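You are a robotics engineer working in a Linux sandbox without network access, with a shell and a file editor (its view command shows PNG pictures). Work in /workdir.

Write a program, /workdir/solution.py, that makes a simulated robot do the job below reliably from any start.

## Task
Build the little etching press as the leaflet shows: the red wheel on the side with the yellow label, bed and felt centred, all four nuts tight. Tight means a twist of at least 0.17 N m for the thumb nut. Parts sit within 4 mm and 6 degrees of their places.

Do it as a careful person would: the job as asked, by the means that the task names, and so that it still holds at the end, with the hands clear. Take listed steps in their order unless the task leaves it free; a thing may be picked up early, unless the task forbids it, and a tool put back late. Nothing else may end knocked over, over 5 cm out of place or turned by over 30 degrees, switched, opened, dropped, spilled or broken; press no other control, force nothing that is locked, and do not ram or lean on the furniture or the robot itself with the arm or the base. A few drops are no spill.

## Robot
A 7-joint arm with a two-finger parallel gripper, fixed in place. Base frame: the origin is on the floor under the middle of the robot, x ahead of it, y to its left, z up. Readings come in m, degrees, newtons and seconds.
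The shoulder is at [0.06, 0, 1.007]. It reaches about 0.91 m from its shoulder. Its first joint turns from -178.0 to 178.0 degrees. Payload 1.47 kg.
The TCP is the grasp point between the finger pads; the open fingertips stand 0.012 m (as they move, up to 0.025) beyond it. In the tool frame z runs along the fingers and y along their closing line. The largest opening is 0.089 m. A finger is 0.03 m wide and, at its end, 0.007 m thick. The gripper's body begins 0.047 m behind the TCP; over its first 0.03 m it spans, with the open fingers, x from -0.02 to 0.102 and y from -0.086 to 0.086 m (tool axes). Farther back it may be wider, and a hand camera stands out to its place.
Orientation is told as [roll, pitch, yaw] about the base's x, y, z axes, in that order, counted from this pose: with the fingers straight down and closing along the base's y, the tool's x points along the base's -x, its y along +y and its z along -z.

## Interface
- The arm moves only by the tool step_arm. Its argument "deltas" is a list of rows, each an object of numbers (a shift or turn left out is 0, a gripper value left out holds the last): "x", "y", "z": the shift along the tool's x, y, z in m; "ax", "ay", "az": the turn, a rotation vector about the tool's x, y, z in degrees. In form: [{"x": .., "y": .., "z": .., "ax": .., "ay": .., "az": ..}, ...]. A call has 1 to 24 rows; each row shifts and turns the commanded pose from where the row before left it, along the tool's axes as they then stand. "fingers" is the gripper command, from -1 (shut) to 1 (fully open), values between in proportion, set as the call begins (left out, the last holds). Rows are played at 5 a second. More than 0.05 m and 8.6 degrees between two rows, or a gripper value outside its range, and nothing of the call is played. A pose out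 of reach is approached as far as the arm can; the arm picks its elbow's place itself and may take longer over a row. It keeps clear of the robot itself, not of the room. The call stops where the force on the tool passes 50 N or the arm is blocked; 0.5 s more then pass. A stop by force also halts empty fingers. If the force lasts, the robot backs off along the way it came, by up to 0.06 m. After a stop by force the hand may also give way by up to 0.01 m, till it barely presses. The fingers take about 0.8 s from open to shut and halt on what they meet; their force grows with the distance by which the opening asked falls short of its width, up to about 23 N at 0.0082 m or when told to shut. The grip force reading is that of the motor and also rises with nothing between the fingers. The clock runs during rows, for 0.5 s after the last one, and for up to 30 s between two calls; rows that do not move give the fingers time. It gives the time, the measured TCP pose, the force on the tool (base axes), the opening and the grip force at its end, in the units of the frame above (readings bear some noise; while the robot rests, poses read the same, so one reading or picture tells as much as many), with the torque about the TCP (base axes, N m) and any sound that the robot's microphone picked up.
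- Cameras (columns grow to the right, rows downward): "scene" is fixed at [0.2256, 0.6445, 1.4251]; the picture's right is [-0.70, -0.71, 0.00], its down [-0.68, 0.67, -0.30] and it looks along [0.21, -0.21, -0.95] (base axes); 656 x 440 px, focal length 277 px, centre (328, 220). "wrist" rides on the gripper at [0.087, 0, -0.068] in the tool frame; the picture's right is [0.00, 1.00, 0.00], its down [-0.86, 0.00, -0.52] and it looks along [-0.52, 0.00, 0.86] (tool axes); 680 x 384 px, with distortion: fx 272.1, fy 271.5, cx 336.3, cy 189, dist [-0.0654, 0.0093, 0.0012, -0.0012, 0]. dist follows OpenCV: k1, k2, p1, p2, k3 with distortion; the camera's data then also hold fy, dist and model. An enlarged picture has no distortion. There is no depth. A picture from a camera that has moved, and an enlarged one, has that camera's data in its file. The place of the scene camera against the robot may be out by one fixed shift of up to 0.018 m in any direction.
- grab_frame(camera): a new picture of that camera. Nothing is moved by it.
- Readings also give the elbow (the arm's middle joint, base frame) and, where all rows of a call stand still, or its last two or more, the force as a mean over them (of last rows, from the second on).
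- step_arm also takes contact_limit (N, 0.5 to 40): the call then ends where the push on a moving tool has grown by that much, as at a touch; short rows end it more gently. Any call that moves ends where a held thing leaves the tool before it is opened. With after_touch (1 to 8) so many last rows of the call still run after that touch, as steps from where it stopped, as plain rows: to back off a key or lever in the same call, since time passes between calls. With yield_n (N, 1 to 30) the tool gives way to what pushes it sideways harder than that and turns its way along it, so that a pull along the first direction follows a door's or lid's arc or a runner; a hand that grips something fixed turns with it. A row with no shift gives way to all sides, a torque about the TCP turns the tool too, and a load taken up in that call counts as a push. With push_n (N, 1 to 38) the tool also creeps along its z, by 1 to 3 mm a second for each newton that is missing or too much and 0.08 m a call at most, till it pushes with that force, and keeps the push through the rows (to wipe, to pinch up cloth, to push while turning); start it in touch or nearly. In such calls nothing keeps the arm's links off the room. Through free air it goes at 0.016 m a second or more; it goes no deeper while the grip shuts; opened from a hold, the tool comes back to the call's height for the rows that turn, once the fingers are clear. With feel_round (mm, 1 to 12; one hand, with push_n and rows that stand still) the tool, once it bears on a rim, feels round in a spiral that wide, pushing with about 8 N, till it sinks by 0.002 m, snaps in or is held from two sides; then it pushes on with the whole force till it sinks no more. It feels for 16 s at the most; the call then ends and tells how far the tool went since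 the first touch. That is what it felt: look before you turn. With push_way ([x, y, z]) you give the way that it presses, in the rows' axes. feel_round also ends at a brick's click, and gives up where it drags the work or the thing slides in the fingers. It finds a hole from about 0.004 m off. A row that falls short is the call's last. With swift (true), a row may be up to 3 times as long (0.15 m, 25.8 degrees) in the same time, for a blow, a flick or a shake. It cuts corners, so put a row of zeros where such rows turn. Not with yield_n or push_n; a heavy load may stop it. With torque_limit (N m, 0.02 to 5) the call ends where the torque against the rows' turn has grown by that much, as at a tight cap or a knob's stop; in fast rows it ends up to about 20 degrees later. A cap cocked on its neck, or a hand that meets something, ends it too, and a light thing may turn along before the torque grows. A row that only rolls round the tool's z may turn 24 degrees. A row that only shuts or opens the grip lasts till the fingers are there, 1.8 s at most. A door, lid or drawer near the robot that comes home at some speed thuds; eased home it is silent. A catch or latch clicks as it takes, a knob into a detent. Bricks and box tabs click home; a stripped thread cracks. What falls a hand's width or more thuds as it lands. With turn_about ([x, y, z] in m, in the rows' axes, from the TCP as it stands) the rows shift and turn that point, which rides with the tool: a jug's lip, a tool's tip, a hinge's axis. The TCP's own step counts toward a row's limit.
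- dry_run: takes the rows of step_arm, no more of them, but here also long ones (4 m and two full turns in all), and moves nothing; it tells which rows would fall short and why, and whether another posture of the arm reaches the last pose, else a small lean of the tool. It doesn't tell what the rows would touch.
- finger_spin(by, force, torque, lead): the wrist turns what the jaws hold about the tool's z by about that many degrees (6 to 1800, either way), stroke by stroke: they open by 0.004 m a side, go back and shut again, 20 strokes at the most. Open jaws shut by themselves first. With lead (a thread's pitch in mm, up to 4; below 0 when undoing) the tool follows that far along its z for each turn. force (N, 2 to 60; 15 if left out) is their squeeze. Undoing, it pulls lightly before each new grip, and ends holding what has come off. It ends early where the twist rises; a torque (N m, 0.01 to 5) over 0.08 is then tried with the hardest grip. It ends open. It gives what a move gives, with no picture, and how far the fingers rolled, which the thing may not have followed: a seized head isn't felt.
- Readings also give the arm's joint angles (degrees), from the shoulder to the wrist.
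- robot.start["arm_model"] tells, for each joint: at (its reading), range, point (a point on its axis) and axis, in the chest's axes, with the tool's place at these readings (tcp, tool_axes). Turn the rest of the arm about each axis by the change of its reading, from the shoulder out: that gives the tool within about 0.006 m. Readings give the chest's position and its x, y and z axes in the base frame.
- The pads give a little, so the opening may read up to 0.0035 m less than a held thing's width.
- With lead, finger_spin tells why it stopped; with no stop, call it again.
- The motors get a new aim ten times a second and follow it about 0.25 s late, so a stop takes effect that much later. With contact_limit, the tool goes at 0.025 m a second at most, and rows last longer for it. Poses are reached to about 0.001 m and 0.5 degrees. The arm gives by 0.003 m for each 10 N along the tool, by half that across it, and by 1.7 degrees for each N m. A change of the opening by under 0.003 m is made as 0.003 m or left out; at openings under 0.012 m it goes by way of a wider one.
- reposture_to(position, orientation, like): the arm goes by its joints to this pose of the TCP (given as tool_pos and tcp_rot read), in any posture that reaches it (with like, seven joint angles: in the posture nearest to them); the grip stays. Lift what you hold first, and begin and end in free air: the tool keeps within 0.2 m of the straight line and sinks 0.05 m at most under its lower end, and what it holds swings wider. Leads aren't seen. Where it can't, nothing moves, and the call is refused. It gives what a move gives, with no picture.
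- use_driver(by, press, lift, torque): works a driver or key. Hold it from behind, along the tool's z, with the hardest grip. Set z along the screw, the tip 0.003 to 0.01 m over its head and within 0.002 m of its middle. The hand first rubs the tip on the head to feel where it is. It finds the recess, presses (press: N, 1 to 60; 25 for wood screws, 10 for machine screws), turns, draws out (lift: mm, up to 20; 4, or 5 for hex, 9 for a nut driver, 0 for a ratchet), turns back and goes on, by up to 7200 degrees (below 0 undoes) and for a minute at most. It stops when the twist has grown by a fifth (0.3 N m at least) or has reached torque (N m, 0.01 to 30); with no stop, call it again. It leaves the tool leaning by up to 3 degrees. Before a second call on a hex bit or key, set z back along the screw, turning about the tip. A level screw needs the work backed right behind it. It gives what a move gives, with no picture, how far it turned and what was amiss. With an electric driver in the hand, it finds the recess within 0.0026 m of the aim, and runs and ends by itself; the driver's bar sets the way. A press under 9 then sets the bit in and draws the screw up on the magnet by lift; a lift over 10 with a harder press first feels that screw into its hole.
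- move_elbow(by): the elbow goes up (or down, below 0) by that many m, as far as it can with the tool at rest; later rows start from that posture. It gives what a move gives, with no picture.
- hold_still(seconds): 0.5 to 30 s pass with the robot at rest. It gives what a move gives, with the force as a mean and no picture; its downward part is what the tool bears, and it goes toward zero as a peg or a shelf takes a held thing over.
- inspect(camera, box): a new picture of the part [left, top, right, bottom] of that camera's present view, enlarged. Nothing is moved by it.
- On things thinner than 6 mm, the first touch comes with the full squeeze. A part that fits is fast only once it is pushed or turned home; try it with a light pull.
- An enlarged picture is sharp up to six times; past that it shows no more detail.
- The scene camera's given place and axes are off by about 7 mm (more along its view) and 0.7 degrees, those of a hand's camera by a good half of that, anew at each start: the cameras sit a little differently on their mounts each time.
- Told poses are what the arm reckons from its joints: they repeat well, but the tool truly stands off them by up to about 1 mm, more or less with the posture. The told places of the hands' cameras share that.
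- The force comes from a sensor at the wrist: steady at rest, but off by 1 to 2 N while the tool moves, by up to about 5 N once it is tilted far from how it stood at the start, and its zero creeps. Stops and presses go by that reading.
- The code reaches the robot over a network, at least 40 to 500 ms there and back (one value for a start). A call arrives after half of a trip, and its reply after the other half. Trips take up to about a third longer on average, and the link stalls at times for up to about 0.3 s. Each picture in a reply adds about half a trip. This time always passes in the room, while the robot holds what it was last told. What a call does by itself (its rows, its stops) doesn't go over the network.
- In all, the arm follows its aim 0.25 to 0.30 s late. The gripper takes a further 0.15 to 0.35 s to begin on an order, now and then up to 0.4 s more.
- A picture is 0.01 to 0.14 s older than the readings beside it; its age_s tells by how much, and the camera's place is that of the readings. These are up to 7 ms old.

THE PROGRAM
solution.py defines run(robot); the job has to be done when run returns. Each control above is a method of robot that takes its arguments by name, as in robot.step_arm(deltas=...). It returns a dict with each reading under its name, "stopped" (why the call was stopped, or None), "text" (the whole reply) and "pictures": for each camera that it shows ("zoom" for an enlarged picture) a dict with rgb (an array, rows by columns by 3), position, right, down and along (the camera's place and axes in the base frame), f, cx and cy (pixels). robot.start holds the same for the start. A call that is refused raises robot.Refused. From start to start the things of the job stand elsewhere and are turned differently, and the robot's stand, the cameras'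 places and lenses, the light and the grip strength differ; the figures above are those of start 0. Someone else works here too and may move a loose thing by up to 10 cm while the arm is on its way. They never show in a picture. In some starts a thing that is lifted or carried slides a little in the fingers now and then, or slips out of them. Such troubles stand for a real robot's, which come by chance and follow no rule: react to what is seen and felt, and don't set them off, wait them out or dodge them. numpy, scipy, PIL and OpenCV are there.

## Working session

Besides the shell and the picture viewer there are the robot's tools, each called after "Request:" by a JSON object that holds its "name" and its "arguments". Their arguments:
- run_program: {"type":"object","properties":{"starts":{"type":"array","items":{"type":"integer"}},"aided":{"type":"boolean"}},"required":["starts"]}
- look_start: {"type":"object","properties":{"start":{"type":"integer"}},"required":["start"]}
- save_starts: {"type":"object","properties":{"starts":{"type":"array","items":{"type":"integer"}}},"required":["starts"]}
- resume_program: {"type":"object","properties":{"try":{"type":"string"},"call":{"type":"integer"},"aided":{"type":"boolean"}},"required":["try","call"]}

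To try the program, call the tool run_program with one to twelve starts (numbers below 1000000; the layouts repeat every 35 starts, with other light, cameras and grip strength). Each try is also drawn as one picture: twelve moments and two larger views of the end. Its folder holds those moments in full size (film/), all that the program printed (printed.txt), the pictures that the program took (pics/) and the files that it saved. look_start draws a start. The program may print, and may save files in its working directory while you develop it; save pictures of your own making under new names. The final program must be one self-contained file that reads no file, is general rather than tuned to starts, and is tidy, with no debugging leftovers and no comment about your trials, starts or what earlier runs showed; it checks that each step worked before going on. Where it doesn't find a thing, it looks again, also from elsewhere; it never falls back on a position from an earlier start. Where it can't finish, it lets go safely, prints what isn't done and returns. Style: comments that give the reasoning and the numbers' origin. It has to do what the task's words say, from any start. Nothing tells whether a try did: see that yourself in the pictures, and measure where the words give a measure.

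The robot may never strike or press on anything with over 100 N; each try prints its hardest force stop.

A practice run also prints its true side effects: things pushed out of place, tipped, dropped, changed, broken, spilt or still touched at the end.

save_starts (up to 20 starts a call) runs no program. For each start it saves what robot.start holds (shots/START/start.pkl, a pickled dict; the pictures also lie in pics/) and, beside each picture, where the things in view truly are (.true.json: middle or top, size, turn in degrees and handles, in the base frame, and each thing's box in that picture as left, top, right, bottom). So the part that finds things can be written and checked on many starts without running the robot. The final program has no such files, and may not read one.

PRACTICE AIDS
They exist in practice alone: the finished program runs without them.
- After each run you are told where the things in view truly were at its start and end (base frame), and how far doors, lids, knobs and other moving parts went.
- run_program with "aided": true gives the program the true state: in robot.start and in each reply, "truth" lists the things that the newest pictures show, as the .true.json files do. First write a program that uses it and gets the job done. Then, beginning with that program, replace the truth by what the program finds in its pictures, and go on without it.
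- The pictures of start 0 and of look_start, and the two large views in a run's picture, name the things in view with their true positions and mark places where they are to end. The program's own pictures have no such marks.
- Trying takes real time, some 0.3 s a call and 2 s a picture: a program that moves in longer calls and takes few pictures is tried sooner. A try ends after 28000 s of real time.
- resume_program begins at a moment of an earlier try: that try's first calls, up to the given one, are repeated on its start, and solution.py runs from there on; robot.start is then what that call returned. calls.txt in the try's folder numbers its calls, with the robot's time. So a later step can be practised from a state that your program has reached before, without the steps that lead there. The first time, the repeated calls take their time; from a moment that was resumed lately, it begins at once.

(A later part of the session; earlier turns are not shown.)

```bash
cd /workdir && cat dev/i_fit.py
```

```text
# ---------------------------------------------------------------------------
# Taking, placing and screwing
# ---------------------------------------------------------------------------
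TOUCH, FIRM = 3.5, 8  # N: above the 2 N by which a moving tool's reading errs; well under what the pads hold
THREAD, PITCH = 6, 1.0  # mm from where a nut meets its thread to where it sits; the pitch of M6


class Fitter:
    """Carries out Moves, by sight as far as it goes and then by touch."""

    def __init__(self, scout, planner):
        self.scout, self.planner = scout, planner
        self.pilot, self.arm, self.world = scout.pilot, scout.arm, scout.world

    def grip(self, part, move):
        """Shut the jaws on the part. It is looked at once more on the way, since it may have been moved."""
        arm, world, shape = self.arm, self.world, part.shape
        arm.fingers(move.width + PLAY)
        self.pilot.travel(move.start @ move.grasp @ shift(z=-APPROACH))
        view, others = arm.picture_of(apply(move.start, shape.corners), 1.4), world.things(part)
        # One view leaves the height open, so that is kept as it was measured.
        T = fit(shape, move.start, [view], (2, 1.5, 1, 0.7, 0.5), others, stiffness([1, 1, 0.05, 0.02, 0.02, 1]))
        if len(shown_edges(shape, T, view, others)) > 30 and match(shape, T, [view], others) < 0.4 * part.score:
            raise Mishap(f"the {shape.name} has been moved", part.middle)
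        tool = T @ move.grasp
        arm.play([tool @ shift(z=5 - APPROACH)], stride=10, settle=0)
        # Felt on a flat top gives the pads hardly a millimetre, so there they go on till they touch.
        beyond = 1.5 * (shape is FELT and world.room(hand(move.width), tool, 2, part) < 1.5)
        if arm.play([tool @ shift(z=-10)], stride=4, settle=0, contact_limit=TOUCH + 1):
            arm.play([tool @ shift(z=beyond)], stride=1.5, contact_limit=TOUCH)
        short = (inv(arm.tool) @ tool)[2, 3]
        if short > 2.5:
            world.blocked.append(tool)
            raise Mishap(f"the fingers met something beside the {shape.name}", part.middle)
        if arm.stopped:  # the fingertips reach farther as they shut
            arm.play([arm.aim @ shift(z=fingertip(move.width + PLAY) - fingertip(move.width) - 0.4)], settle=0)
        arm.fingers(move.width - 9)
        if not -3.5 < arm.opening - move.width < 1.5:
            arm.fingers(max(arm.opening, move.width) + PLAY)
            raise Mishap(f"the jaws did not get the {shape.name}", part.middle)
        world.parts.remove(part)
        world.load, part.width = part, move.width
        part.pose = shift(z=(inv(arm.tool) @ tool)[2, 3]) @ inv(move.grasp)

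    def lift(self):
        """Take the load straight up till it is clear of what is round it."""
        arm = self.arm
        if not arm.play([self.pilot.hover(shift(z=12) @ arm.aim, 6)], stride=4, contact_limit=15):
            self.pilot.check_load()
            raise Mishap(f"the {self.world.load.shape.name} is caught on something", arm.tool[:3, 3])

    def look_at_load(self, goal, sure):
        """See how the load now sits in the jaws; return the goal as the same picture shows it.

        From one side, a shift along the line of sight hardly shows. So unless there is
        reason for doubt, the part is taken to have slid along the fingers, if at all.
        """
        arm, world, part = self.arm, self.world, self.world.load
        shape, frame = part.shape, world.frame
        corners = apply(arm.tool @ part.pose, box(*zip(shape.low - 6, shape.high + 6)))
        seated = np.abs(apply(inv(frame), goal[:3, 3])[:2]).max() < 45
        if seated:
            y = apply(inv(frame), goal[:3, 3])[1]
            corners = np.vstack([corners, apply(frame, box((-38, 38), (y - 10, y + 10), (80, STUD_Z)))])
        view = arm.picture_of(corners, 1.1)
        view.blockers = [(hand(part.width, False), view.tool)]
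        others, expected = world.things(), view.tool @ part.pose

        def refined(T, across):
            T = fit(shape, T, [view], (1.5, 1, 0.7, 0.5, 0.4), others, stiffness([across, 0.1, 2, 0.5, 4, 0.2], view.tool))
            return match(shape, T, [view], others), T

        score, T = refined(expected, 0.15 if sure else 1)
        poses = scattered(shape, expected[None], 1500, 4, np.degrees(4 / shape.radius) + 3, PINCHED, view.tool)
        slid = refined(best_fit(shape, poses, [view], 1.5, others, ways=PINCHED, axes=view.tool)[1], 1)
        if slid[0] > 1.15 * score + 0.03:
            score, T = slid
        part.pose = inv(view.tool) @ T
        if not seated:
            return goal
        others = world.things(world.fixtures[FRAME]) + [(shape, T)]
        seen = fit(FRAME, frame, [view], (1.5, 1, 0.7, 0.5), others, stiffness([0.5, 0.5, 0.02, 0.01, 0.01, 0.2]))
        if len(shown_edges(FRAME, seen, view, others)) > 100 and agreement(FRAME, seen, [view], others) < 0.15:
            raise Mishap("the frame has moved", frame[:3, 3])
        return seen @ inv(frame) @ goal

    def lower(self, tool, beyond):
        """Go straight down to that pose, or up to beyond mm past it. Returns by how many mm it fell short.

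        After a touch the hand feels its way in small steps, giving way to what pushes
        it aside, so that a chamfer can lead the part in without force.
        """
        arm = self.arm
        arm.pause()
        force, moment, feeling = arm.force, arm.moment, 0
        for _ in range(40):
            left, push = arm.tool[2, 3] - tool[2, 3], arm.force - force
            if not feeling:
                if arm.play([shift(z=tool[2, 3] - beyond - arm.aim[2, 3]) @ arm.aim], stride=1.5, contact_limit=TOUCH):
                    break
                feeling = 3
            elif left < 0.7 or push[2] > FIRM:
                break
            else:
                # The arm gives by 0.15 mm for each N across the tool, and by 1.7 degrees for each N m.
                aside = np.clip(0.2 * push[:2], -0.7, 0.7) * (np.hypot(*push[:2]) > 0.8)
                twist = np.radians(np.clip(2.5 * (arm.moment - moment)[2], -0.5, 0.5))
                arm.play([nudged(arm.aim, np.r_[aside, -0.8, 0, 0, twist])], settle=3, contact_limit=2 * FIRM)
                feeling = 3 if (arm.force - force)[2] > 1.5 else feeling - 1
            self.pilot.check_load()
        left, push = arm.tool[2, 3] - tool[2, 3], arm.force - force
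        if push[2] > 3:  # ease off, so that nothing springs when the jaws open
            arm.play([shift(*0.15 * push[:2], 0.3 * (push[2] - 1.5)) @ arm.aim])
        return left

    def place(self, move, seat=None):
        """Bring the load to the move's goal, and lower it there. False if that did not work out."""
        arm, part = self.arm, self.world.load
        above, drop = (THREAD if seat and seat.shape is NUT else 0), (seat.drop if seat else 6)
        for attempt, aside in enumerate((0, 0, 1.2, -1.2)):
            self.pilot.travel(self.pilot.hover(shift(z=above) @ move.goal @ inv(part.pose), 5))
            goal = self.look_at_load(move.goal, attempt == 0)
            tool = shift(z=above) @ goal @ inv(part.pose)
            if above:
                # The wrist has to spin the nut about its own axis, so it must stand upright.
                if angle(tool[:3, 2], -Z) > 5 or np.abs(part.pose[:2, 3]).max() > 3:
                    return False
                tool = about(goal[:3, 3] + above * Z, aligning(tool[:3, 2], -Z)) @ tool
            cost, lift = self.planner.release(tool, part.width, None, drop) if not above else (0, 0)
            if np.isinf(cost + self.arm.strain(tool[None])[0]):
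                return False
            tool = shift(*aside * unit(np.cross(tool[:3, 1], Z))[:2], lift) @ tool
            self.pilot.go([shift(z=max(0, arm.aim[2, 3] - tool[2, 3])) @ tool], 4)
            start = arm.aim
            if self.lower(tool, 0 if lift else 1.5) < (1.2 if above else 2.5):
                return True
            arm.play([shift(z=start[2, 3] - arm.aim[2, 3]) @ arm.aim], stride=4, contact_limit=15)
            self.pilot.check_load()
        return False

    def let_go(self, rest=None):
        """Open the jaws and draw back. The part should then settle into the pose rest."""
        arm, world, part = self.arm, self.world, self.world.load
        part.pose = arm.tool @ part.pose if rest is None else rest
        world.parts.append(part)
        world.load = None
        arm.fingers(part.width + PLAY)
        self.pilot.withdraw()

    def wind_back(self, goal):
        """Put the open jaws back over the nut's stud, since they creep as they work, and roll them back."""
        arm = self.arm
        tool = about(arm.tool[:3, 3], aligning(arm.tool[:3, 2], -Z)) @ arm.tool
        tool[:3, 3] = *goal[:2, 3], max(tool[2, 3], (goal @ inv(self.world.load.pose))[2, 3] + 1.5)
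        rolls = np.linspace(0, WOUND_BACK - arm.joints[6], 4)
        arm.play([tool @ turn(Z, roll) for roll in rolls], stride=2, contact_limit=FIRM)

    def screw(self, seat, threaded):
        """Run the nut down its stud and tighten it.

        One turn lets the thread take; five more, which need two calls, bring the nut down.
        Weak pads slide at little over 0.2 N m, and that is not felt as a stop. So the twist
        asked for comes down toward the 0.17 that counts as tight, and a last short stroke
        adds what margin the pads allow.
        """
        arm, nut, goal = self.arm, self.world.load, self.world.frame @ seat.pose
        if threaded:
            arm.fingers(nut.width + PLAY)
        else:
            arm.spin(by=360, force=15, torque=0.2, lead=PITCH)
        for force, twist in ((60 if threaded else 15, 0.2), (60, 0.2), (60, 0.185), (60, 0.175)):
            if not arm.stopped:
                self.wind_back(goal)
                arm.spin(by=1800, force=force, torque=twist, lead=PITCH)
        nut.tight = "rose to the torque asked for" in arm.stopped
        if nut.tight:
            arm.spin(by=30, force=60, torque=0.25, lead=PITCH)
        self.let_go(goal if nut.tight else shift(z=3) @ goal)


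# ---------------------------------------------------------------------------
# The job
# ---------------------------------------------------------------------------
class Builder:
    def __init__(self, robot):
        self.arm, self.world = Arm(robot), World()
        self.pilot = Pilot(self.arm, self.world)
        self.scout, self.planner = Scout(self.pilot), Planner(self.arm, self.world)
        self.fitter = Fitter(self.scout, self.planner)
        self.tries = collections.Counter()
        self.doubt = False  # whether the bed or the felt may have been shifted since they were last seen
        self.faults = set()

    def open_seats(self):
        return [seat for seat in SEATS if not any(part.seat is seat for part in self.world.parts)]

    def sits(self, part, seat, share):
        """Whether the part is in its place, using that share of the 4 mm and 6 degrees allowed."""
        distance, degrees = part.offset(self.world.frame @ seat.pose)
        return distance < 4 * share and degrees < 6 * share and (part.tight or part.shape is not NUT)

    def set_down(self):
        """Put the load down out of the way."""
        part = self.world.load
        move = self.planner.aside(part)
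        if not move or not self.fitter.place(move):
            raise Mishap(f"no place was found for the {part.shape.name}", self.arm.tool[:3, 3])
        self.fitter.let_go(levelled(part.shape, move.goal))

    def take(self, part, move):
        self.fitter.grip(part, move)
        self.fitter.lift()

    def clear_away(self, part, depth=0):
        """Move the part to where it is easy to take; or first move what is in its way."""
        other = self.world.over(*part, part)
        if not other and (move := self.planner.aside(part)):
            self.take(part, move)
            if self.fitter.place(move):
                self.fitter.let_go(levelled(part.shape, move.goal))
            else:
                self.set_down()
            return
        near = [other] if other else [p for p in self.world.loose(part) if clearance(*part, [p], 40) < 40]
        if not near or depth > (4 if other else 1):
            raise Mishap(f"no way was found to take the {part.shape.name}", part.middle)
        other = min(near, key=lambda p: clearance(*part, [p], 40) + 20 * p.tries)
        other.tries += 1
        self.scout.examine(other)
        self.clear_away(other, depth + 1)

    def advance(self, seat):
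        """Do the next thing toward filling the seat."""
        world, scout = self.world, self.scout
        goal = world.frame @ seat.pose
        parts = [part for part in world.loose() if part.shape is seat.shape]
        if not parts:
            if self.tries[seat] % 3 == 0:  # what a poor view has refuted gets another chance
                scout.refuted.clear()
            raise Mishap(f"a {seat.shape.name} is missing", world.frame[:3, 3] if self.tries[seat] % 3 == 2 else None)
        part = min(parts, key=lambda p: (p.offset(goal)[0] > 12) * (1000 + 100 * p.tries) + p.offset(goal)[0])
        scout.examine(part)
        # At first the part has to be well inside what is allowed, since the measure may be 1 mm off.
        if self.sits(part, seat, min(0.6 + 0.04 * part.tries, 0.9)):
            part.seat = seat
            self.doubt = seat.shape is ROLLER or seat is SEATS[-1]
            return
        part.tries += 1
        if part.tries % 5 == 0:
            scout.refute(part)
            raise Mishap(f"what was taken for the {part.shape.name} may be something else")
        goal = world.frame @ seat.pose
        if stray := world.over(seat.shape, goal, part):
            scout.examine(stray)
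            return self.clear_away(stray)
        move = None if world.over(*part, part) else self.planner.to_seat(part, seat)
        if not move:
            if other := self.planner.hindrance(part, seat):
                other.tries += 1
                scout.examine(other)
            return self.clear_away(other or part)
        self.fitter.grip(part, move)
        x, y, z = apply(inv(goal), move.start[:3, 3])
        threaded = seat.shape is NUT and np.hypot(x, y) < 2 and z < THREAD + 1
        if not threaded:
            self.fitter.lift()
            if not self.fitter.place(move, seat):
                self.set_down()
                raise Mishap(f"the {part.shape.name} would not go in", goal[:3, 3])
        if seat.shape is NUT:
            self.fitter.screw(seat, threaded)
        else:
            self.fitter.let_go(move.goal)

    def recheck(self):
        """Look whether the bed and the felt, which lie loose, are still centred.

        If one is not, it has to be done again, with all that lies on it.
        """
        seated = sorted((part for part in self.world.parts if part.seat), key=lambda part: SEATS.index(part.seat))
        slabs = [part for part in seated if part.shape in (BED, FELT)]
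        if slabs:
            self.scout.follow_slabs(slabs)
        shifted = next((slab for slab in slabs if not self.sits(slab, slab.seat, 0.9)), None)
        if shifted and any(part.tight for part in seated):
            self.faults.add(f"centring the {shifted.shape.name}")
        elif shifted:
            for part in seated[seated.index(shifted):]:
                part.seat = None
        self.doubt = False

    def recover(self, mishap):
        """Free the hand, and look again where things went wrong, or everywhere."""
        world, scout = self.world, self.scout
        with contextlib.suppress(Mishap):
            self.pilot.check_load()
        if world.load:
            self.arm.play([self.pilot.hover(self.arm.aim, 12)], stride=4, contact_limit=15)
        else:
            self.pilot.withdraw()
        if FITTINGS_BOARD not in world.fixtures:
            return scout.survey()
        if mishap.spot is None:
            scout.update(scout.bench_views(vary=1))
        else:
            scout.update(scout.views_round(mishap.spot))
            self.doubt |= bool(np.linalg.norm((mishap.spot - world.frame[:3, 3])[:2]) < 140)
        if world.load:
            self.set_down()

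    def build(self):
        """Fill the seats in their order, giving each up to 20 tries."""
        mishap = None
        while (seats := self.open_seats()) or self.doubt:
            seat = seats[0] if seats else None
            self.tries[seat] += 1
            if self.tries[seat] > 20:
                return
            try:
                if mishap:
                    self.recover(mishap)
                elif FITTINGS_BOARD not in self.world.fixtures:
                    self.scout.survey()
                mishap = None
                if self.doubt:
                    self.recheck()
                if seats := self.open_seats():
                    self.advance(seats[0])
            except Exception as error:  # a sum that fails on an odd picture is a reason to look again, too
                mishap = error if isinstance(error, Mishap) else Mishap(repr(error))
                print(f"Looking again: {mishap}.")

    def finish(self):
        """Leave the hand empty and well clear."""
        arm, world = self.arm, self.world
        with contextlib.suppress(Mishap):
            if world.load:
                self.set_down()
        with contextlib.suppress(Mishap):
            if world.load:  # then it goes down on whatever lies under the hand
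                self.fitter.lower(shift(z=world.bench - arm.aim[2, 3]) @ arm.aim, 0)
                self.fitter.let_go()
        with contextlib.suppress(Mishap):
            self.pilot.withdraw()
            arm.play([self.pilot.lifted(arm.aim, STUD_Z + 50)], stride=10, contact_limit=FIRM)


def run(robot):
    builder = Builder(robot)
    try:
        builder.build()
    finally:
        builder.finish()
    left = [f"fitting a {seat.shape.name}" for seat in builder.open_seats()] + sorted(builder.faults)
    print("Not done: " + ", ".join(left) + "." if left else "The press is built.")
```

```bash
cd /workdir && cat dev/a_geom.py dev/b_view.py
```

```text
import collections
import contextlib
import copy
import functools
import itertools

import cv2
import numpy as np
from scipy.ndimage import map_coordinates, maximum_filter1d
from scipy.spatial import ConvexHull, KDTree
from scipy.spatial.transform import Rotation

# ---------------------------------------------------------------------------
# Poses are 4 x 4 matrices. Lengths are in mm and angles in degrees; only the
# Arm and View classes see the robot's metres.
# ---------------------------------------------------------------------------
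X, Y, Z = np.eye(3)


def unit(v):
    v = np.asarray(v, float)
    return v / np.maximum(np.linalg.norm(v, axis=-1, keepdims=True), 1e-12)


def shift(x=0.0, y=0.0, z=0.0):
    T = np.eye(4)
    T[:3, 3] = x, y, z
    return T


def turn(axis, degrees):
    T = np.eye(4)
    T[:3, :3] = cv2.Rodrigues(unit(axis) * np.radians(degrees))[0]
    return T


def pose(R, p):
    """One pose, or a row of them."""
    T = np.zeros(np.broadcast_shapes(np.shape(R)[:-2], np.shape(p)[:-1]) + (4, 4))
    T[..., :3, :3], T[..., :3, 3], T[..., 3, 3] = R, p, 1
    return T


def inv(T):
    return pose(T[:3, :3].T, -T[:3, :3].T @ T[:3, 3])


def about(point, T):
    """The turn T, made about that point."""
    return shift(*point) @ T @ shift(*-np.asarray(point))


def apply(T, points):
    return np.asarray(points, float) @ T[:3, :3].T + T[:3, 3]


def rotvec(R):
    return np.degrees(Rotation.from_matrix(R[:3, :3]).as_rotvec())


def angle(a, b):
    return float(np.degrees(np.arccos(np.clip(unit(a) @ unit(b), -1, 1))))


def heading(v):
    return float(np.degrees(np.arctan2(v[1], v[0])))


def wrap(degrees):
    return (degrees + 180) % 360 - 180


def gap(A, B):
    """Distance and angle between two poses."""
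    return np.linalg.norm(A[:3, 3] - B[:3, 3]), np.linalg.norm(rotvec(inv(A) @ B))


def nudged(T, step):
    """T shifted by step[:3] and turned about its own origin by step[3:] (rad), in outer axes."""
    return pose(cv2.Rodrigues(np.array(step[3:6]))[0] @ T[:3, :3], T[:3, 3] + step[:3])


def aligning(a, b):
    """The shortest turn that takes direction a to direction b."""
    axis = np.cross(a, b)
    if np.linalg.norm(axis) < 1e-9:
        axis = np.cross(a, [0.3, 0.5, 0.8])
    return turn(axis, angle(a, b))


def blend(A, B, share):
    """The pose that lies this share of the way from A to B."""
    step = np.r_[B[:3, 3] - A[:3, 3], np.radians(rotvec(B @ inv(A)))]
    return nudged(A, step * share)


def sphere_points(count):
    """Evenly spread directions (a Fibonacci spiral)."""
    z = 1 - (2 * np.arange(count) + 1) / count
    phi = np.arange(count) * np.pi * (3 - np.sqrt(5))
    return np.c_[np.sqrt(1 - z * z) * np.cos(phi), np.sqrt(1 - z * z) * np.sin(phi), z]


DIRECTIONS = sphere_points(300)  # about 12 degrees apart


# ---------------------------------------------------------------------------
# Shapes: every thing is a union of convex solids, each given by its corners.
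# ---------------------------------------------------------------------------
def box(xs, ys, zs):
    """All points with these coordinates: the corners of a box, or a lattice."""
    return np.stack(np.meshgrid(xs, ys, zs, indexing="ij"), -1).reshape(-1, 3).astype(float)


def lathe(profile, sides=24):
    """A convex solid of revolution about z from (radius, z) pairs."""
    phi = np.arange(sides) * 2 * np.pi / sides
    return np.array([(r * np.cos(a), r * np.sin(a), z) for r, z in profile for a in phi])


def prism(outline, axis, a, b):
    """A flat outline drawn out from a to b along the axis with that number."""
    return np.array([np.insert(np.array(p, float), axis, t) for p in outline for t in (a, b)])


def mirrored(solids, *axes):
    for axis in axes:
        solids = solids + [s * (1 - 2 * axis) for s in solids]
    return solids


class Solids:
    """A union of convex solids, as half-spaces, for distance and sight tests."""

    def __init__(self, solids):
        hulls = [ConvexHull(corners) for corners in solids]
        planes = [np.float32(np.unique(hull.equations.round(5) + 0.0, axis=0)) for hull in hulls]
        self.pieces = [(p, hull.min_bound[:, None], hull.max_bound[:, None]) for p, hull in zip(planes, hulls)]
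        self.planes = np.vstack(planes)
        self.first = np.cumsum([0] + [len(p) for p in planes[:-1]])
        self.each, self.corners = solids, np.vstack(solids)
        self.low, self.high = self.corners.min(0), self.corners.max(0)
        self.middle = (self.low + self.high) / 2
        self.radius = np.linalg.norm(self.corners - self.middle, axis=1).max()

    def heights(self, points):
        return self.planes[:, :3] @ np.asarray(points, np.float32).T + self.planes[:, 3:]

    def distance(self, points, reach=2.0):
        """Below 0 inside; outside it exceeds neither the true distance nor reach."""
        found = np.full(len(points), reach, np.float32)
        near = np.flatnonzero(((points > self.low - reach) & (points < self.high + reach)).all(1))
        columns = np.ascontiguousarray(points[near].T, np.float32)
        for planes, low, high in self.pieces if len(near) else ():
            close = ((columns > low - reach) & (columns < high + reach)).all(0)
            index = near[close]
            found[index] = np.minimum(found[index], (planes[:, :3] @ columns[:, close] + planes[:, 3:]).max(0))
        return found

    def hides(self, points, eye):
        """Which points have a solid between themselves and the eye.

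        The solids are shrunk by 0.2 mm, so that no edge hides itself.
        """
        near, far = self.heights(points) + 0.2, self.heights([eye]) + 0.2
        with np.errstate(divide="ignore", invalid="ignore"):
            cut = near / (near - far)
        enter = np.where(near > 0, np.where(far < 0, cut, 2), 0)
        leave = np.where((near <= 0) & (far > 0), cut, 1)
        return (np.maximum.reduceat(enter, self.first) < np.minimum.reduceat(leave, self.first)).any(0)


def in_sight(points, eye, things):
    """Which points none of the (solids, pose) pairs hides from the eye."""
    shown = np.ones(len(points), bool)
    for solids, T in things:
        index, back = np.flatnonzero(shown), inv(T)
        local, origin = apply(back, points[index]), apply(back, eye)
        near = np.linalg.norm(np.cross(unit(local - origin), solids.middle - origin), axis=1) < solids.radius
        if near.any():
            shown[index[near]] = ~solids.hides(local[near], origin)
    return shown


class Shape(Solids):
    """A thing's solids, with sample points on its edges and on its faces.

    paints: (colour, solids) pairs, the most telling colour first.
    marks: (closed outline, face normal) pairs for holes, which show as edges
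    but do not change the solid.
    flips: the axes about which half a turn leaves the thing as it was.
    axis: its axis, if it is round.
    rests: the directions that point down when it lies at rest, the usual one first.
    widths: its width along x, y and z where the jaws can take it that way, else 0.
    weight: in N, where that matters.
    """

    def __init__(self, name, paints, marks=(), spacing=2.0, flips=(), axis=None, rests=(-Z,), widths=(), weight=0):
        self.painted = [(corners, colour) for colour, solids in paints for corners in solids]
        super().__init__([corners for corners, _ in self.painted])
        self.name, self.axis, self.rests, self.widths, self.weight = name, axis, unit(rests), widths, weight
        self.paints = tuple(colour for colour, _ in paints)
        self.twins = np.array([np.eye(4)] + [about(self.middle, turn(a, 180)) for a in flips])
        self.spins = np.array([np.eye(4)] if axis is None else [turn(axis, a) for a in range(0, 360, 15)])
        self._aspects = {}
        edges, skin = [], []
        random = np.random.default_rng(0)
        for colour, (_, solids) in enumerate(paints):
            for corners in solids:
                hull = ConvexHull(corners)
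                normals = hull.equations[:, :3]
                for i, triangle in enumerate(hull.simplices):
                    for k, j in enumerate(hull.neighbors[i]):
                        if i < j and normals[i] @ normals[j] < 0.9999:
                            edges.append((*corners[np.delete(triangle, k)], normals[i], normals[j]))
                    a, b, c = corners[triangle]
                    area = np.linalg.norm(np.cross(b - a, c - a)) / 2
                    count = int(area / (1.5 * spacing) ** 2 + random.random())
                    skin += [(w @ corners[triangle], normals[i], colour) for w in random.dirichlet([1] * 3, count)]
        points, normals, colours = (np.array(column) for column in zip(*skin))
        bare = self.distance(points + 0.3 * normals) > 0.1
        self.skin, self.skin_normal, self.skin_paint = points[bare], normals[bare], colours[bare]

        point, along, left, right = self._sample(edges, spacing)
        # Where two solids meet flush there is no edge to be seen: of a ring of
        # points round it, about half or all then lie inside the union.
        phi = (np.arange(24) + 0.5) * np.pi / 12
        ring = np.cos(phi)[:, None, None] * left + np.sin(phi)[:, None, None] * np.cross(along, left)
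        inside = np.array([self.distance(point + 0.2 * r) < 0 for r in ring]).sum(0)
        smooth = (left * right).sum(1) > 0.92
        keep = np.where(smooth, inside < 14, (np.abs(inside - 12) > 0) & (inside < 23))
        columns = [c[keep] for c in (point, along, left, right, smooth)]
        if marks:
            drawn = self._sample([(a, b, n, n) for outline, n in marks
                                  for a, b in zip(outline, np.roll(outline, 1, 0))], spacing / 1.5)
            drawn.append(np.zeros(len(drawn[0]), bool))
            columns = [np.concatenate(pair) for pair in zip(columns, drawn)]
        self.point, self.along, self.left, self.right, self.smooth = columns
        self.cloud = np.vstack([self.skin, self.point])

    @staticmethod
    def _sample(edges, spacing):
        rows, owed = [], 0.5
        for a, b, left, right in edges:
            owed += np.linalg.norm(b - a) / spacing
            count, owed = int(owed), owed % 1
            rows += [(a + (b - a) * (k + 0.5) / count, unit(b - a), left, right) for k in range(count)]
        return [np.array(column) for column in zip(*rows)]

    def keep_edges(self, keep):
        self.point, self.along, self.left, self.right, self.smooth = (
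            column[keep] for column in (self.point, self.along, self.left, self.right, self.smooth))

    def seen_edges(self, eye):
        """The edge samples that show from the eye (given in the thing's own axes).

        A round surface has an edge only where it turns away from the eye.
        """
        sight = unit(eye - self.point)
        left, right = (self.left * sight).sum(1), (self.right * sight).sum(1)
        index = np.flatnonzero(np.where(self.smooth, left * right < 0, np.maximum(left, right) > 0.05))
        return index[~self.hides(self.point[index], eye)]

    def seen_skin(self, eye):
        index = np.flatnonzero((self.skin_normal * unit(eye - self.skin)).sum(1) > 0.2)
        return index[~self.hides(self.skin[index], eye)]

    def aspect(self, k):
        """An even choice of the edge and face samples that show from DIRECTIONS[k]."""
        if k not in self._aspects:
            eye = self.middle + DIRECTIONS[k] * (300 + 2 * self.radius)
            self._aspects[k] = [np.resize(index if len(index) else 0, count) if len(index) < count
                                else index[np.arange(count) * len(index) // count]
                                for index, count in ((self.seen_edges(eye), 96), (self.seen_skin(eye), 48))]
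        return self._aspects[k]


# ---------------------------------------------------------------------------
# Pictures, and fitting a shape's edges to them
# ---------------------------------------------------------------------------
# Taken relative to the brightness, an edge is as strong in shadow as in full
# light. 7 % is several times the grain and less than a faint true edge.
FAINT = 0.07

# Ranges of log brightness, log(red / green) and log(green / blue), each counted
# from the bench's wood, which cancels the light and the camera's colour cast.
PAINTS = {
    "green": [(-9, 0.2), (-9, -0.26), (-0.35, 0.25)],
    "grey": [(-9, 9), (-0.32, 0.04), (-0.52, -0.16)],  # glossy steel and black may have any brightness
    "paper": [(-0.5, 9), (-0.3, -0.04), (-0.42, -0.12)],
    "cream": [(0.05, 9), (-0.26, -0.05), (-0.25, -0.07)],
    "wood": [(-1.3, 0.5), (-0.1, 0.25), (-0.12, 0.4)],
    "brass": [(-9, 9), (-0.3, 0.45), (0.2, 9)],
    "yellow": [(-1, 9), (-0.15, 0.12), (0.22, 9)],
    "blue": [(-9, 9), (-9, -0.05), (-9, -0.5)],
    "red": [(-9, 9), (0.35, 9), (-0.4, 0.25)],
}
PALE = "grey", "paper", "cream"
WOOD = 4.8, 0.28, 0.42  # the same three for light wood, till it has been seen


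def tones(rgb):
    logs = np.log(rgb.astype(np.float32) + 4)
    return logs @ np.float32([[1 / 3, 1, 0], [1 / 3, -1, 1], [1 / 3, 0, -1]])


def wood_tone(rgb, guess):
    """The typical tone of a picture's wood, or the guess where it shows too little of it."""
    values = tones(rgb[::4, ::4]).reshape(-1, 3)
    wood = (np.abs(values - guess) < (0.6, 0.13, 0.15)).all(1)
    return np.median(values[wood], 0) if wood.mean() > 0.1 else np.array(guess)


def drawn_once(method):
    """Keep what a View has worked out from its picture."""
    def kept(self, *args):
        if (method, args) not in self._drawn:
            self._drawn[method, args] = method(self, *args)
        return self._drawn[method, args]
    return kept


class View:
    """A picture without distortion, and where its camera stood.

    mount is the wrist camera's true place against its told one. All views
    share one such matrix, so a new calibration applies to old pictures.
    """

    def __init__(self, picture, mount, wood):
        self.rgb = np.asarray(picture["rgb"], np.uint8)
        # The exposure changes from picture to picture, the colour cast does not.
        self.wood = np.float32([wood_tone(self.rgb, wood)[0], *wood[1:]])
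        axes = np.array([picture["right"], picture["down"], picture["along"]]).T
        self.told = pose(Rotation.from_matrix(axes).as_matrix(), 1000 * np.array(picture["position"]))
        self.mount = mount
        self.tool = self.opening = None
        self.f, self.centre = picture["f"], np.array([picture["cx"], picture["cy"]]) - 0.5
        self.size = np.array(self.rgb.shape[1::-1])
        self.blockers = []
        self._drawn = {}

    def redrawn(self, rgb, f, centre):
        """Another picture from the same camera."""
        view = copy.copy(self)
        view.rgb, view.f, view.centre = rgb, f, centre
        view.size, view._drawn = np.array(rgb.shape[1::-1]), {}
        return view

    @property
    def camera(self):
        return self.told @ self.mount

    @property
    def eye(self):
        return self.camera[:3, 3]

    def project(self, points):
        local = apply(inv(self.camera), points)
        return self.centre + self.f * local[..., :2] / np.maximum(local[..., 2:], 1e-3)

    def ray(self, pixels):
        flat = (np.asarray(pixels, float) - self.centre) / self.f
        return unit(np.concatenate([flat, np.ones_like(flat[..., :1])], -1) @ self.camera[:3, :3].T)

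    def on_plane(self, pixels, height):
        ray = self.ray(pixels)
        return self.eye + ray * (height - self.eye[2]) / ray[..., 2:]

    def shows(self, points, others=()):
        """Which points lie in the picture and not behind the hand or one of the other things."""
        pixels = self.project(points)
        shown = ((pixels >= 3) & (pixels < self.size - 3)).all(-1)
        shown[shown] = in_sight(points[shown], self.eye, [*self.blockers, *others])
        return shown

    def scale(self, point):
        """Pixels per mm at that point."""
        return self.f / max(apply(inv(self.camera), point)[2], 1.0)

    def crop(self, point, radius, scale):
        """What lies within radius mm of the point, at scale pixels per mm or less; None if unseen."""
        ratio, middle = min(1.0, scale / self.scale(point)), self.project(point)
        half = 1.3 * radius * self.scale(point) + 4
        low, high = (np.clip(middle + side * half, 0, self.size).astype(int) for side in (-1, 1))
        if (high - low).min() * ratio < 12 or apply(inv(self.camera), point)[2] < 20:
            return None
        rgb = cv2.resize(self.rgb[low[1]:high[1], low[0]:high[0]], None, fx=ratio, fy=ratio,
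                         interpolation=cv2.INTER_AREA)
        return self.redrawn(rgb, self.f * ratio, (self.centre - low + 0.5) * ratio - 0.5)

    def relief(self):
        """The picture with its faint steps from wood to wood stretched, and all else blanked."""
        tone = tones(self.blurred(0.8))
        wood = cv2.erode(np.float32(self.paints(("wood",))[0] > 0), np.ones((5, 5)))[..., None]
        local = cv2.GaussianBlur(tone * wood, (0, 0), 8) / (cv2.GaussianBlur(wood, (0, 0), 8)[..., None] + 1e-6)
        rgb = np.clip(128 + (tone - local) * wood * (250, 400, 400), 0, 255).astype(np.uint8)
        return self.redrawn(rgb, self.f, self.centre)

    def cover(self, solids, margin=0.0):
        """The pixels taken up by these (corners, pose) pairs, grown by margin mm."""
        mask = np.zeros(self.rgb.shape[:2], np.uint8)
        for corners, T in solids:
            points = apply(T, corners)
            outline = cv2.convexHull(np.clip(self.project(points), -2e4, 2e4).round().astype(np.int32))
            cv2.fillConvexPoly(mask, outline, 1)
            cv2.polylines(mask, [outline], True, 1, 1 + min(int(2 * margin * self.scale(points.mean(0))), 50))
        return mask > 0

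    @drawn_once
    def clear(self):
        """The pixels that the hand leaves free."""
        return ~self.cover([(corners, T) for solids, T in self.blockers for corners in solids.each])

    @drawn_once
    def blurred(self, sigma):
        return cv2.GaussianBlur(self.rgb.astype(np.float32), (0, 0), sigma)

    @drawn_once
    def paints(self, names):
        """For each of these paints, how well each pixel fits it, from -1 to 1."""
        planes, softness = cv2.split(tones(self.blurred(0.8)) - self.wood), (0.15, 0.04, 0.04)
        fits = [np.min([np.minimum(plane - low, high - plane) / soft
                        for plane, (low, high), soft in zip(planes, PAINTS[name], softness)], 0) for name in names]
        # What is burnt out has lost its tint, and may be any pale paint.
        burnt = (functools.reduce(np.minimum, cv2.split(self.blurred(0.8))) - 195) / 15
        return np.float16(np.clip([np.maximum(fit, burnt) if name in PALE else fit for name, fit in zip(names, fits)], -1, 1))

    @drawn_once
    def striking(self):
        """The pixels that differ in tone from their wide surroundings, as glaring wood does not."""
        step = round(self.f / 65)
        ground = cv2.resize(cv2.medianBlur(np.ascontiguousarray(self.rgb[::step, ::step]), 35), self.size)
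        return np.abs(tones(self.blurred(0.8)) - tones(ground)) @ np.float32([1, 1, 1]) > 0.15

    @drawn_once
    def edges(self):
        """For each of 8 directions, how clearly an edge runs that way at each pixel, from 0 to 127."""
        image = self.blurred(0.8)
        gx, gy = (cv2.Sobel(image, -1, *order, scale=0.25) / (image + 25) for order in ((1, 0), (0, 1)))
        xx, yy, xy = (np.einsum("ijk,ijk->ij", a, b) for a, b in ((gx, gx), (gy, gy), (gx, gy)))
        energy = xx + yy + 1e-9
        crest = 127 * energy / cv2.dilate(energy, np.ones((3, 3))) * energy / (energy + FAINT ** 2)
        return [np.uint8(crest * ((np.sin(a) ** 2 * xx - np.sin(2 * a) * xy + np.cos(a) ** 2 * yy) / energy) ** 5 + 0.5)
                for a in np.float32(np.arange(8) * np.pi / 8)]

    @drawn_once
    def edge_maps(self, spread):
        """The same for edges within spread pixels. A wide spread needs only every step-th pixel."""
        step = spread // 4 + 1
        disc = cv2.getStructuringElement(cv2.MORPH_ELLIPSE, (2 * round(spread / step - 0.5 + 0.5 / step) + 1,) * 2)
        pooled = [cv2.dilate(edges, np.ones((step, step)), anchor=(0, 0))[::step, ::step] for edges in self.edges()]
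        maps = np.array([cv2.GaussianBlur(cv2.dilate(edges, disc), (0, 0), (0.3 + 0.5 * spread) / step) for edges in pooled])
        # Clutter has edges in all directions and so tells little.
        return np.int8(maps) - np.int8(maps.sum(0, np.int16) // 16), step


def lookup(image, pixels):
    pixels = np.asarray(pixels, np.float32)
    flat = pixels.reshape(len(pixels), -1, 2)
    found = cv2.remap(image, flat, None, cv2.INTER_LINEAR, borderMode=cv2.BORDER_REPLICATE)
    return found.reshape(pixels.shape[:-1] + image.shape[2:])


def shown_edges(shape, T, view, others=()):
    index = shape.seen_edges(apply(inv(T), view.eye))
    return index[view.shows(apply(T, shape.point[index]), others)]


def match_edges(shape, T, view, index, reach):
    """Search across each edge sample, up to reach mm, for a step in colour.

    Returns the points, the picture normals, the offsets found (pixels) and how
    distinct each step is (0 to 1).
    """
    points = apply(T, shape.point[index])
    pixels = view.project(points)
    along = view.project(points + 0.1 * shape.along[index] @ T[:3, :3].T) - pixels
    length = np.linalg.norm(along, axis=1)
    along = unit(along)
    normal = along[:, ::-1] * (1, -1)
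    scale = view.scale(apply(T, shape.middle))
    span = max(reach * scale, 2.5)
    stride = 1 if span < 14 else 2 if span < 36 else 4
    offsets = stride * np.arange(-np.ceil(span / stride) - 1, np.ceil(span / stride) + 2)
    grid = pixels[:, None] + offsets[:, None] * normal[:, None]
    image = view.blurred(0.8 * stride)
    profile = sum(lookup(image, grid + k * stride * along[:, None]) for k in (-2, 0, 2)) / 3
    change = profile[:, 2:] - profile[:, :-2]
    step = np.linalg.norm(change, axis=2)
    contrast = np.linalg.norm(change / (profile[:, 1:-1] + 25), axis=2)
    distinct = contrast ** 2 / (contrast ** 2 + FAINT ** 2)
    peak = np.zeros(step.shape, bool)
    peak[:, 1:-1] = (step[:, 1:-1] >= step[:, 2:]) & (step[:, 1:-1] > step[:, :-2])
    merit = peak * distinct * contrast ** 0.25 * np.exp(-(offsets[1:-1] / span) ** 2)
    best = np.clip(merit.argmax(1), 1, step.shape[1] - 2)
    row = np.arange(len(best))
    a, b, c = step[row, best - 1], step[row, best], step[row, best + 1]
    found = offsets[best + 1] + stride * np.clip((c - a) / np.maximum(2 * (2 * b - a - c), 1e-6), -0.5, 0.5)
    # An edge seen almost end-on has no reliable direction in the picture.
    weight = distinct[row, best] * peak[row, best] * (length > 0.025 * scale)
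    return points, normal, found, weight


def edge_equations(shape, T, view, index, reach):
    """Linear equations, in mm across the line of sight, that move the edges onto their matches.

    Returns each point, the direction in which it should move, by how much, and
    a weight that falls to zero for matches much farther off than the rest.
    """
    points, normal, found, weight = match_edges(shape, T, view, index, reach)
    camera = view.camera
    local = apply(inv(camera), points)
    across = np.c_[normal, -(normal * local[:, :2]).sum(1) / local[:, 2]] @ camera[:3, :3].T
    miss = found * local[:, 2] / view.f
    limit = max(1.2 * reach, 2.5 * np.median(local[:, 2]) / view.f)
    return points, across, miss, weight * np.clip(1 - (miss / limit) ** 2, 0, 1) ** 2


def motion_columns(points, across, centre):
    """How a shift, and a turn (rad) about centre, move each point in its direction."""
    return np.c_[across, np.cross(points - centre, across)]


def stiffness(play, axes=np.eye(3)):
    """The weight matrix for a pose that is known to so many mm and degrees about these axes."""
    both = np.kron(np.eye(2), axes[:3, :3])
    return both @ np.diag(np.r_[play[:3], np.radians(play[3:])] ** -2.0) @ both.T


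FREE, UPRIGHT = stiffness([20, 20, 20, 60, 60, 60]), stiffness([20, 20, 20, 0.01, 0.01, 60])


def fit(shape, T, views, reaches, others=(), prior=FREE):
    """Move the shape, one step for each reach, till its edges lie on those in the views."""
    first = T
    for reach in reaches:
        H = prior.copy()
        g = prior @ np.r_[first[:3, 3] - T[:3, 3], np.radians(rotvec(first @ inv(T)))]
        for view in views:
            index = shown_edges(shape, T, view, others)
            if len(index) > 5:
                points, across, miss, weight = edge_equations(shape, T, view, index, reach)
                J = motion_columns(points, across, T[:3, 3])
                H += J.T @ (J * weight[:, None])
                g += J.T @ (weight * miss)
        # The damping keeps a step small along what the views hardly tell.
        T = nudged(T, np.linalg.solve(H + stiffness([3, 3, 3, 10, 10, 10]), g))
    return T


def agreement(shape, T, views, others=(), slack=0.5, doubt=0.0):
    """The share of the shape's visible edges that the views show within slack mm.

    An edge that is hidden by another thing, or is out of the picture, counts as doubt of a miss.
    """
    hits = count = 0
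    for view in views:
        facing = shape.seen_edges(apply(inv(T), view.eye))
        index = facing[view.shows(apply(T, shape.point[facing]), others)]
        count += doubt * (len(facing) - len(index))
        if len(index) > 5:
            _, _, found, weight = match_edges(shape, T, view, index, 2 * slack)
            pixels = max(slack * view.scale(T[:3, 3]), 0.8)
            hits += (weight * np.exp(-0.5 * (found / pixels) ** 2)).sum()
            count += len(index)
    return hits / (count + 10)
```

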